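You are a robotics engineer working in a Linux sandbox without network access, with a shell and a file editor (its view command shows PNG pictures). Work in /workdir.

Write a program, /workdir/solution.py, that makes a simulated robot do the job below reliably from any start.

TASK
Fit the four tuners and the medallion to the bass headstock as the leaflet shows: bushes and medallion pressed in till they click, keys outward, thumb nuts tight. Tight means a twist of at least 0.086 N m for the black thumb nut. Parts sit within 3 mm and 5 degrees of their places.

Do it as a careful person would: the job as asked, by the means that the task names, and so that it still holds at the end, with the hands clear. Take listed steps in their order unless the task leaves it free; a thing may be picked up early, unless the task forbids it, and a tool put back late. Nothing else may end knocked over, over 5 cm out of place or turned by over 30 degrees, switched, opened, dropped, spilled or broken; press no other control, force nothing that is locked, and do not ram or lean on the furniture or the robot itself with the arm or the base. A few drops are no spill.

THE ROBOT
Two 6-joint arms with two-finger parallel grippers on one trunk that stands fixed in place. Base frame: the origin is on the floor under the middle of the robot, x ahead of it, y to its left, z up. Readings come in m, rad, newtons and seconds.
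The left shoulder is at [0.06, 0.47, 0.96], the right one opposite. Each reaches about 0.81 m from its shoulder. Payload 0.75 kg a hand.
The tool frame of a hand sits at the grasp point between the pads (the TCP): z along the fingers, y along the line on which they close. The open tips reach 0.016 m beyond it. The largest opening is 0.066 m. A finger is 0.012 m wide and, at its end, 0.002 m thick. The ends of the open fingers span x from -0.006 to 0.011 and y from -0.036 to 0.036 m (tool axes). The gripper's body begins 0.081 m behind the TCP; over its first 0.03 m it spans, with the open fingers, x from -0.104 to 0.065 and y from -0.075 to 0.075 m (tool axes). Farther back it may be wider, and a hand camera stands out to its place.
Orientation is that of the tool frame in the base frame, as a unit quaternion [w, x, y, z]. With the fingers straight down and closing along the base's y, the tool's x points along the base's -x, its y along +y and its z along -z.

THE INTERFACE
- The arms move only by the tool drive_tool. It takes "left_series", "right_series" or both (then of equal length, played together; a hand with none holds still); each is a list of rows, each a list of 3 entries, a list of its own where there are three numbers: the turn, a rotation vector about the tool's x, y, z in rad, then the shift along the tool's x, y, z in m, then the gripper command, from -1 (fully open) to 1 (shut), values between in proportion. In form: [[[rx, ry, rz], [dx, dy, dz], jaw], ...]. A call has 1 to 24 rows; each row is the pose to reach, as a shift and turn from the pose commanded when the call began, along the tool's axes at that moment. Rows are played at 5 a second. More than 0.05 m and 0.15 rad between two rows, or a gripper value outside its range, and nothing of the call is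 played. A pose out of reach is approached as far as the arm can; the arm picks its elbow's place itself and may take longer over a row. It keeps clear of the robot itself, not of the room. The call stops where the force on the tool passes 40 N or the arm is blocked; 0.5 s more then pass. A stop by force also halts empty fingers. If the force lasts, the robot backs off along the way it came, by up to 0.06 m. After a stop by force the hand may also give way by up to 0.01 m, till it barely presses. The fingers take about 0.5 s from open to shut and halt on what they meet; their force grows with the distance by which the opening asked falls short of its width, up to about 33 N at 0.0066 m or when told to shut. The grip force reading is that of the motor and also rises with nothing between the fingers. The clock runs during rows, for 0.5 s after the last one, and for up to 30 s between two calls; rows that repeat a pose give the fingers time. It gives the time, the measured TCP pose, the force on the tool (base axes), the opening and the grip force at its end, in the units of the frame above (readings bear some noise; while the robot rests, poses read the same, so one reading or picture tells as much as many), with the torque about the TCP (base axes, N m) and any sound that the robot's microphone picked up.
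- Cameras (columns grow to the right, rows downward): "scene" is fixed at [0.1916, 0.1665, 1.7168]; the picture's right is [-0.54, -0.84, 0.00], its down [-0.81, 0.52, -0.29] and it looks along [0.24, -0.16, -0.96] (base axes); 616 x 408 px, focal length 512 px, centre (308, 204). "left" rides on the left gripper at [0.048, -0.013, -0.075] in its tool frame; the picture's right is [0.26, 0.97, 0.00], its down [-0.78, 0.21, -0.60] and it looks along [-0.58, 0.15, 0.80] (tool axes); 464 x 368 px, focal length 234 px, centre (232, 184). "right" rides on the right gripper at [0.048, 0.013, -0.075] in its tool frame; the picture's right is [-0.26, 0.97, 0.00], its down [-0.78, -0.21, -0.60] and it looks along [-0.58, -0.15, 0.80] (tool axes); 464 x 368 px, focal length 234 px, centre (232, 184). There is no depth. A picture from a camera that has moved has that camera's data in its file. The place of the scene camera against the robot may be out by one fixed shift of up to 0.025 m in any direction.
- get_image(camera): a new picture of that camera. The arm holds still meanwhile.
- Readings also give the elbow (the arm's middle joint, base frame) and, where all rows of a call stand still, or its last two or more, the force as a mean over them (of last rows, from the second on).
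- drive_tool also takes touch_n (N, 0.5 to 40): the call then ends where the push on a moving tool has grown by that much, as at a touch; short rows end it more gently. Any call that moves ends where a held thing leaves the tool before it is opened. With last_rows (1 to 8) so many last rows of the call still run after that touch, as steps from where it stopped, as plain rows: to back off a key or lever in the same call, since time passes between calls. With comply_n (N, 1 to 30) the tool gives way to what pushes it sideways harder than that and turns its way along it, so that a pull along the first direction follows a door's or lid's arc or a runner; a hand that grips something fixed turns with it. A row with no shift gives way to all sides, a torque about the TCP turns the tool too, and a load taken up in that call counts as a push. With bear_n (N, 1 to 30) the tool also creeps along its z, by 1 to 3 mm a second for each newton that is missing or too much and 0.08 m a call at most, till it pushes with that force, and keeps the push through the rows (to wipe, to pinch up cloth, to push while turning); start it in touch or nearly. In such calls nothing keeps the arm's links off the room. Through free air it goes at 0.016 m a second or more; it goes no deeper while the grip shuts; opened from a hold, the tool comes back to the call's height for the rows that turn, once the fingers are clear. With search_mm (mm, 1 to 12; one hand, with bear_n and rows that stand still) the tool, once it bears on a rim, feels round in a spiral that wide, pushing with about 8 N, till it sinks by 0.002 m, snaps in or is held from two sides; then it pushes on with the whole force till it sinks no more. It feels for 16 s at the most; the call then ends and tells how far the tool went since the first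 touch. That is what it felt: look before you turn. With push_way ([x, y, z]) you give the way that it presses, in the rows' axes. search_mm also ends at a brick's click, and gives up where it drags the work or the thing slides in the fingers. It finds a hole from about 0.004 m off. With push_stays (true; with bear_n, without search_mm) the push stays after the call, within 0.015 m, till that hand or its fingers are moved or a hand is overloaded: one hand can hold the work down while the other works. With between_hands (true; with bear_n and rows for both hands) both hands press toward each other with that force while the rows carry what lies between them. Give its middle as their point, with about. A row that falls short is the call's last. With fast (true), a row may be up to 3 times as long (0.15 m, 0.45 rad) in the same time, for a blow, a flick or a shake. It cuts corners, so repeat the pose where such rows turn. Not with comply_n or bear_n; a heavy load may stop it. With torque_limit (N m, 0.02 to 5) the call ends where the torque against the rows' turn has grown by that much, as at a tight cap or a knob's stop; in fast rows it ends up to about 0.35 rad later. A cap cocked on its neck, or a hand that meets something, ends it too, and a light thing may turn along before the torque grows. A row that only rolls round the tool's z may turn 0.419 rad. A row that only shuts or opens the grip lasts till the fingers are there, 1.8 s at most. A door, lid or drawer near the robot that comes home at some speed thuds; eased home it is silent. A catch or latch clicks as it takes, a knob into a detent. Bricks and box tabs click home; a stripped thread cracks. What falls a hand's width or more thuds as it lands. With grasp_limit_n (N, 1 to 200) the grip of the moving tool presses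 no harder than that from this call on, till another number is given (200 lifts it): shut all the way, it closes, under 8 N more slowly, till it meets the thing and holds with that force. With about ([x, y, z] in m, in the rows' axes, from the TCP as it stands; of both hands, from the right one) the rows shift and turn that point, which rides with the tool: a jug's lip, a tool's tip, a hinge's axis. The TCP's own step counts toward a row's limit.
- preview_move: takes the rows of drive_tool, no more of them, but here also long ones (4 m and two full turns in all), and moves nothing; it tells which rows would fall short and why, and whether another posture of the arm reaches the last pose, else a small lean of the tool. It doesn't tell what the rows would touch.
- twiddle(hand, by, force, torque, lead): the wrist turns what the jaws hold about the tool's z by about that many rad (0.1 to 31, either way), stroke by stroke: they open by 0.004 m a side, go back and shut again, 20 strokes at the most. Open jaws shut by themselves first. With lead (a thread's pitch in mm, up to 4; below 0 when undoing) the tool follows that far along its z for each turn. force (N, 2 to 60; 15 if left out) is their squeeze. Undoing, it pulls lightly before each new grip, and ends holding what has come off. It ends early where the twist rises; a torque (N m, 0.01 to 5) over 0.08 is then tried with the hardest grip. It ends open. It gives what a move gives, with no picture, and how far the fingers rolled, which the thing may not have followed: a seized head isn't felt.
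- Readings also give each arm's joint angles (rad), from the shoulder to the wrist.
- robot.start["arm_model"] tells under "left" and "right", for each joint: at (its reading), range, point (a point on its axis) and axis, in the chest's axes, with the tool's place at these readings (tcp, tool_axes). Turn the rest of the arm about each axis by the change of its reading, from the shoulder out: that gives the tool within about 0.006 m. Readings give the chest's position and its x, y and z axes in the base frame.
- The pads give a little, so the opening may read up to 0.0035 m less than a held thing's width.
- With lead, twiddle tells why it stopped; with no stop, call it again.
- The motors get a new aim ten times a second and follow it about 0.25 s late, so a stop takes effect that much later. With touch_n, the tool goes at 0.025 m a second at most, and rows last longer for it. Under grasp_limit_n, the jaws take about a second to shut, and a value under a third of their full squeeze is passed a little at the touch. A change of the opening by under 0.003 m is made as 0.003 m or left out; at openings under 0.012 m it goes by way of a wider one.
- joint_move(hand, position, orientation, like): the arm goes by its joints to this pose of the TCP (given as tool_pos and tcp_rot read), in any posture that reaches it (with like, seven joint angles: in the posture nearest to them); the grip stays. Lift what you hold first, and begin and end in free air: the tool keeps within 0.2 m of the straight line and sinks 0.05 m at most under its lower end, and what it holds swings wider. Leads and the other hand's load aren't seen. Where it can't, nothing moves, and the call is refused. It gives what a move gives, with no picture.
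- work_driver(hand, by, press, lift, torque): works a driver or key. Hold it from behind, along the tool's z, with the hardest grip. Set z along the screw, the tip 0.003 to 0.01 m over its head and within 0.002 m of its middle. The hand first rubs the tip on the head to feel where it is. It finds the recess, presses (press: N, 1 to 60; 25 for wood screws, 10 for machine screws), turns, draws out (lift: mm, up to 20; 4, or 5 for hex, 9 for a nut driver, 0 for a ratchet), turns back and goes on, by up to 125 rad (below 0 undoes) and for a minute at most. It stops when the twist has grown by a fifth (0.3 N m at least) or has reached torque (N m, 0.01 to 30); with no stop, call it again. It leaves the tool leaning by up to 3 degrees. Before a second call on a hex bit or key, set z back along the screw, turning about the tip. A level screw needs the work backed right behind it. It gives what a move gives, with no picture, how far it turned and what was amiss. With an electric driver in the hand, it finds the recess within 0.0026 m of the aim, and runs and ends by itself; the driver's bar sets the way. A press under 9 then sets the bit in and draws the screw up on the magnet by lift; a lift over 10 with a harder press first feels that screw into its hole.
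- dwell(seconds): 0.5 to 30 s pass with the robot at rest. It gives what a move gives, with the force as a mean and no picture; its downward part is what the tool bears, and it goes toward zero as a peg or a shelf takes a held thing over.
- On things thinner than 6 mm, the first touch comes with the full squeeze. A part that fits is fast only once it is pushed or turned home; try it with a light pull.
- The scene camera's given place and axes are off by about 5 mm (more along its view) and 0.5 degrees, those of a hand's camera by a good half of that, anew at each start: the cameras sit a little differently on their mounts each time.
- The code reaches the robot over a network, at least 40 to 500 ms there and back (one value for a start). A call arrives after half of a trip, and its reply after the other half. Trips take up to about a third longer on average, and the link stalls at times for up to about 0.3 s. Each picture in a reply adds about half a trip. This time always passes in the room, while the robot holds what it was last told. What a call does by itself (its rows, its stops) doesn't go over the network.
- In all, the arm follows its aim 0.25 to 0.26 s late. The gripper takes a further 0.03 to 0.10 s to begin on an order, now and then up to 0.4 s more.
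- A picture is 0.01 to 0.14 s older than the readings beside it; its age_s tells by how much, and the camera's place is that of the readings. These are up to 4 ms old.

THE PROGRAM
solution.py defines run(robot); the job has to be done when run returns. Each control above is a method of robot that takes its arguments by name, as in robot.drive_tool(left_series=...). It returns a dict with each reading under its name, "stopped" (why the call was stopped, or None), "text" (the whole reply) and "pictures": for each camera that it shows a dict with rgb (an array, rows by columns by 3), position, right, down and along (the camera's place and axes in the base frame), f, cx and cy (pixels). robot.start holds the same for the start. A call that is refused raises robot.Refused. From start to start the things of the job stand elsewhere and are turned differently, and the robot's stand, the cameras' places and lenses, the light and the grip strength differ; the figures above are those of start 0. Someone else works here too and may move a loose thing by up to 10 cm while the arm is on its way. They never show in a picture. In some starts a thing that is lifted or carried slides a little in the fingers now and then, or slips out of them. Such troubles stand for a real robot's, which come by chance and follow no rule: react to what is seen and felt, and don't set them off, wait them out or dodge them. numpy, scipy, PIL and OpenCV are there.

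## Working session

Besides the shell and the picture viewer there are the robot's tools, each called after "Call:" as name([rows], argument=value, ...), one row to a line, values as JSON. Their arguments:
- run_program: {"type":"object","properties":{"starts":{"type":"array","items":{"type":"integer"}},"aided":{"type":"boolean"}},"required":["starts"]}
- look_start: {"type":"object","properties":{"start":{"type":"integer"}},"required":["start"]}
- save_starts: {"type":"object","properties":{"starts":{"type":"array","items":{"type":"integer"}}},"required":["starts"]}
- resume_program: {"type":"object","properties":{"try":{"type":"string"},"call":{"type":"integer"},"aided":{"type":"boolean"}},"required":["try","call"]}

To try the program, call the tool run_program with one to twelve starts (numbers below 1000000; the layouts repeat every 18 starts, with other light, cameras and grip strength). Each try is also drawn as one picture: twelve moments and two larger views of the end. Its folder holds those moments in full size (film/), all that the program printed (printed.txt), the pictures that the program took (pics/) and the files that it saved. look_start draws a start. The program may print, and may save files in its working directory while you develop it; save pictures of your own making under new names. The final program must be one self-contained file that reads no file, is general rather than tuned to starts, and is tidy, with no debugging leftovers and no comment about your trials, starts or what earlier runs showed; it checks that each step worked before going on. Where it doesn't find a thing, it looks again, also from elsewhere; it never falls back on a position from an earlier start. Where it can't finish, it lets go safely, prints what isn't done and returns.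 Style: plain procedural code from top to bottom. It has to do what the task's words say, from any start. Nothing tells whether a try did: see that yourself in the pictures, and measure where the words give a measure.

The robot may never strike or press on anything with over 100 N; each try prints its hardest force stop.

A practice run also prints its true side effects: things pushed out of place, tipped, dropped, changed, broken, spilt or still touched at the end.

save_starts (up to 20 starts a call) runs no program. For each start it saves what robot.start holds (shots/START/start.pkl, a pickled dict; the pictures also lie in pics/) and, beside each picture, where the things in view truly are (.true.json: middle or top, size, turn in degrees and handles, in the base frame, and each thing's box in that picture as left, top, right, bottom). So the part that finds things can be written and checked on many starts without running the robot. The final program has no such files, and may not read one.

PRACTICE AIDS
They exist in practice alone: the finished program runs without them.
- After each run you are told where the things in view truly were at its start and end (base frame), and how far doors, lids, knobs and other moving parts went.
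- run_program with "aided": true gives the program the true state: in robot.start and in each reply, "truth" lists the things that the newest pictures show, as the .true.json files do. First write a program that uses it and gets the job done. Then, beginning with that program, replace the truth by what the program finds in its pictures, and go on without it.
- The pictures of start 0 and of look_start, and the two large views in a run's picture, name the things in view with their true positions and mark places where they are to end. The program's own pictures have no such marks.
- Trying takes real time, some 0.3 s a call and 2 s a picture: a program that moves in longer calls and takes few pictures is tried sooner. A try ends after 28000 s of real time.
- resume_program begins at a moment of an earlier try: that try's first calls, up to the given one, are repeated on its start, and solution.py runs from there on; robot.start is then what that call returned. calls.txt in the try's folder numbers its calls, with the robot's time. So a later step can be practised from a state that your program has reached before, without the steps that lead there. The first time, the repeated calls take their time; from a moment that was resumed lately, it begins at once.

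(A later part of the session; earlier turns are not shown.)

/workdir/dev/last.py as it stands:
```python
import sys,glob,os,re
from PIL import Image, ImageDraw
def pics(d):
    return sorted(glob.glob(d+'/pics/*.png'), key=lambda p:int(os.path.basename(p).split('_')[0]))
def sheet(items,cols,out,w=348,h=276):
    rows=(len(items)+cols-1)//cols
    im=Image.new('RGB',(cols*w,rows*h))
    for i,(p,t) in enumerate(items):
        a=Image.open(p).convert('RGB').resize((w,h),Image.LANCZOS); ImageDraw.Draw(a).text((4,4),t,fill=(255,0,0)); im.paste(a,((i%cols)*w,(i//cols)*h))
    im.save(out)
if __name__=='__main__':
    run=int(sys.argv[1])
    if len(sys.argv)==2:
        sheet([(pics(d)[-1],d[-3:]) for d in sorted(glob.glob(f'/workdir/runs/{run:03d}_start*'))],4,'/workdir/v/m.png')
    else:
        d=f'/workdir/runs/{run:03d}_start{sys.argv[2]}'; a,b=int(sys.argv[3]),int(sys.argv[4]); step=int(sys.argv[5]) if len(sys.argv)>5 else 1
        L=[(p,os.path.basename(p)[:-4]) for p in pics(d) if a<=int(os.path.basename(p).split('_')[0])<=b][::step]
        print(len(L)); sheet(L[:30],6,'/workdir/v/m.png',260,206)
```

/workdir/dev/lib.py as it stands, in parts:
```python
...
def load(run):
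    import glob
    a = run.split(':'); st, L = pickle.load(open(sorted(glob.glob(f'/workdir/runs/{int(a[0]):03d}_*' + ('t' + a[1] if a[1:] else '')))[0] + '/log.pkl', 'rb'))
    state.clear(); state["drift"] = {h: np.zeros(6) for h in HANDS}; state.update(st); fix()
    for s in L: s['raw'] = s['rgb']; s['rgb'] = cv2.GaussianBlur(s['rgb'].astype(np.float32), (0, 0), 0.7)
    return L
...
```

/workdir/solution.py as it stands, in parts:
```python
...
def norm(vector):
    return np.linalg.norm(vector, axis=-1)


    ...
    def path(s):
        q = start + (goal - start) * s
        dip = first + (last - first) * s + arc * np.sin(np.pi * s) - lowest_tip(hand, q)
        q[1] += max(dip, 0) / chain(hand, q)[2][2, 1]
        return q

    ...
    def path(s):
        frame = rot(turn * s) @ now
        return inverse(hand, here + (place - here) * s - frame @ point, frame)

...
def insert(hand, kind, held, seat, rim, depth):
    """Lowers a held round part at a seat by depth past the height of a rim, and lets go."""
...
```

```bash
cd /workdir/dev; cat > /tmp/t.py <<'EOF'
import pickle,numpy as np
G={'bush':[(.512,.108,.780),(.512,.038,.780),(.554,.088,.780),(.554,.018,.780)],'nut':[(.554,.111,.796),(.554,.041,.796),(.512,.085,.796),(.512,.015,.796)],'post':[(.512,.108,.772),(.512,.038,.772),(.554,.088,.772),(.554,.018,.772)],'medallion':[(.533,-.024,.783)]}
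for s in (167,169,179,180,181,182):
    st,L=pickle.load(open(f'/workdir/runs/081_start{s}/log.pkl','rb')); o=[]
    print(s,'shots',len(L),'with truth',sum(bool(x['truth']) for x in L),sorted({t['name'] for x in L for t in x['truth'] or []})[:14] if s==167 else '')
    for k,P in G.items():
        r=[]
        for p in P:
            seen=[t for x in L for t in x['truth'] or [] if k in t['name'] and np.linalg.norm(np.subtract(t['centre'],p)[:2])<0.008]
            r.append(f"{np.linalg.norm(np.subtract(seen[-1]['centre'],p))*1e3:.0f}mm/{seen[-1]['tilt']:.0f}" if seen else 'unlisted')
        o.append(k+' '+' '.join(r))
    print('  ',' | '.join(o))
EOF
python /tmp/t.py; cd ..; cat > /tmp/s.py <<'EOF'
import sys,glob,json,numpy as np
sys.path.insert(0,'/workdir/dev')
from last import *
def best(d,point,after):
    out=None
    for p in pics(d)[after:]:
        j=json.load(open(p[:-4]+'.json')); v=np.array([j['right'],j['down'],j['along']])@(np.array(point)-j['position'])
        u=v[:2]/v[2]*j['f']+[j['cx'],j['cy']]
        if v[2]>0 and 90<u[0]<380 and 15<u[1]<150: out=p
    return out
I=[]
for s in (183,186,189,191,194):
    d=f'/workdir/runs/082_start{s}'
    I+=[(best(d,(.533,.09,.79),-60),f'{s} far end')]
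for s in (183,186,189,191,194):
    I+=[(pics(f'/workdir/runs/082_start{s}')[-1],f'{s} last')]
sheet([(p,t+' '+p.split('/')[-1]) for p,t in I],5,'/workdir/v/m.png',312,248)
EOF
python /tmp/s.py; md5sum solution.py runs/082_start194/solution.py; grep -L "All parts" runs/082_*/printed.txt; grep -l "not heard" runs/082_*/printed.txt
```

```text
167 shots 364 with truth 364 ['black thumb nut', 'brass bush', 'geared string post', 'tuner plate']
   bush 0mm/0 0mm/0 0mm/0 0mm/0 | nut 0mm/0 0mm/0 0mm/0 0mm/0 | post 0mm/0 0mm/0 0mm/0 0mm/0 | medallion unlisted
169 shots 360 with truth 360 
   bush 0mm/0 0mm/0 0mm/0 0mm/0 | nut 0mm/0 0mm/0 0mm/0 0mm/0 | post 0mm/0 0mm/0 0mm/0 0mm/0 | medallion unlisted
179 shots 396 with truth 396 
   bush 0mm/0 0mm/0 0mm/0 0mm/0 | nut 0mm/0 0mm/0 0mm/0 0mm/0 | post 0mm/0 0mm/0 0mm/0 0mm/0 | medallion unlisted
180 shots 364 with truth 364 
   bush 0mm/0 0mm/0 0mm/0 0mm/0 | nut 0mm/0 0mm/0 0mm/0 0mm/0 | post 0mm/0 0mm/0 0mm/0 0mm/0 | medallion unlisted
181 shots 440 with truth 440 
   bush 0mm/0 0mm/0 0mm/0 0mm/0 | nut 0mm/0 0mm/0 0mm/0 0mm/0 | post 0mm/0 0mm/0 0mm/0 0mm/0 | medallion unlisted
182 shots 357 with truth 357 
   bush 0mm/0 0mm/0 0mm/0 0mm/0 | nut 0mm/0 0mm/0 0mm/0 0mm/0 | post 0mm/0 0mm/0 0mm/0 0mm/0 | medallion unlisted
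70c08fd44ef60949cd2a91010e028585  solution.py
70c08fd44ef60949cd2a91010e028585  runs/082_start194/solution.py
```

View /workdir/v/m.png

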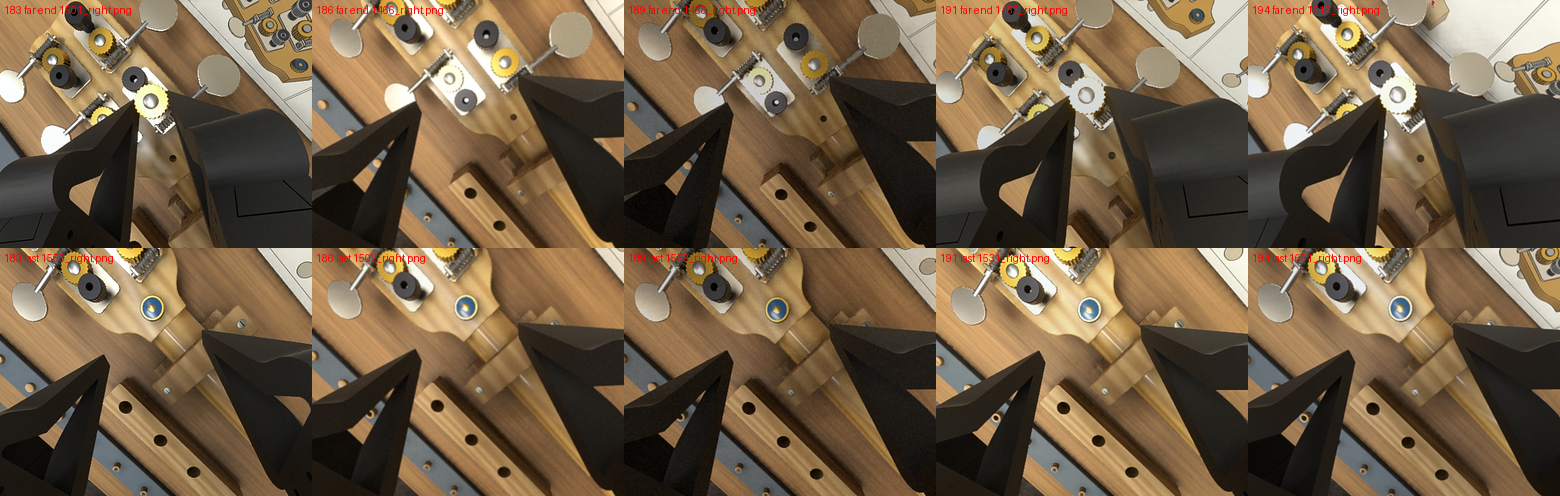

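```bash
cd /workdir; cat > /tmp/s.py <<'EOF'
import sys
sys.path.insert(0,'/workdir/dev')
from last import *
P=[p for p in pics('/workdir/runs/082_start186') if p.endswith('left.png')]
sheet([(p,p.split('/')[-1]) for p in (P[-7],P[-1])],2,'/workdir/v/m.png',600,476)
EOF
python /tmp/s.py; grep -nE "dbg|pickle|open\(|truth|import " solution.py; md5sum solution.py
```

```text
2:import cv2
3:import numpy as np
4:from scipy.interpolate import CubicSpline
5:from scipy.spatial.transform import Rotation
70c08fd44ef60949cd2a91010e028585  solution.py
```

View /workdir/v/m.png

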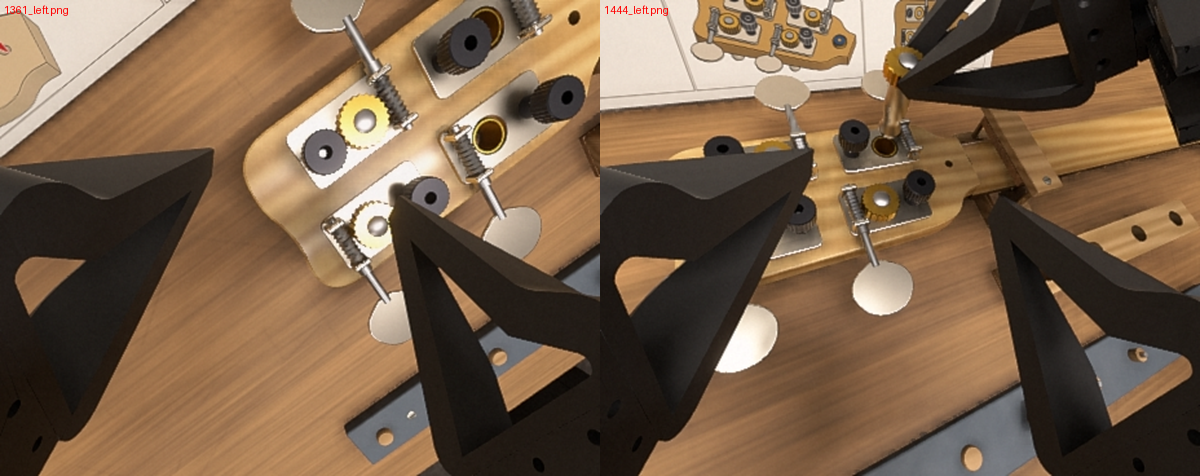

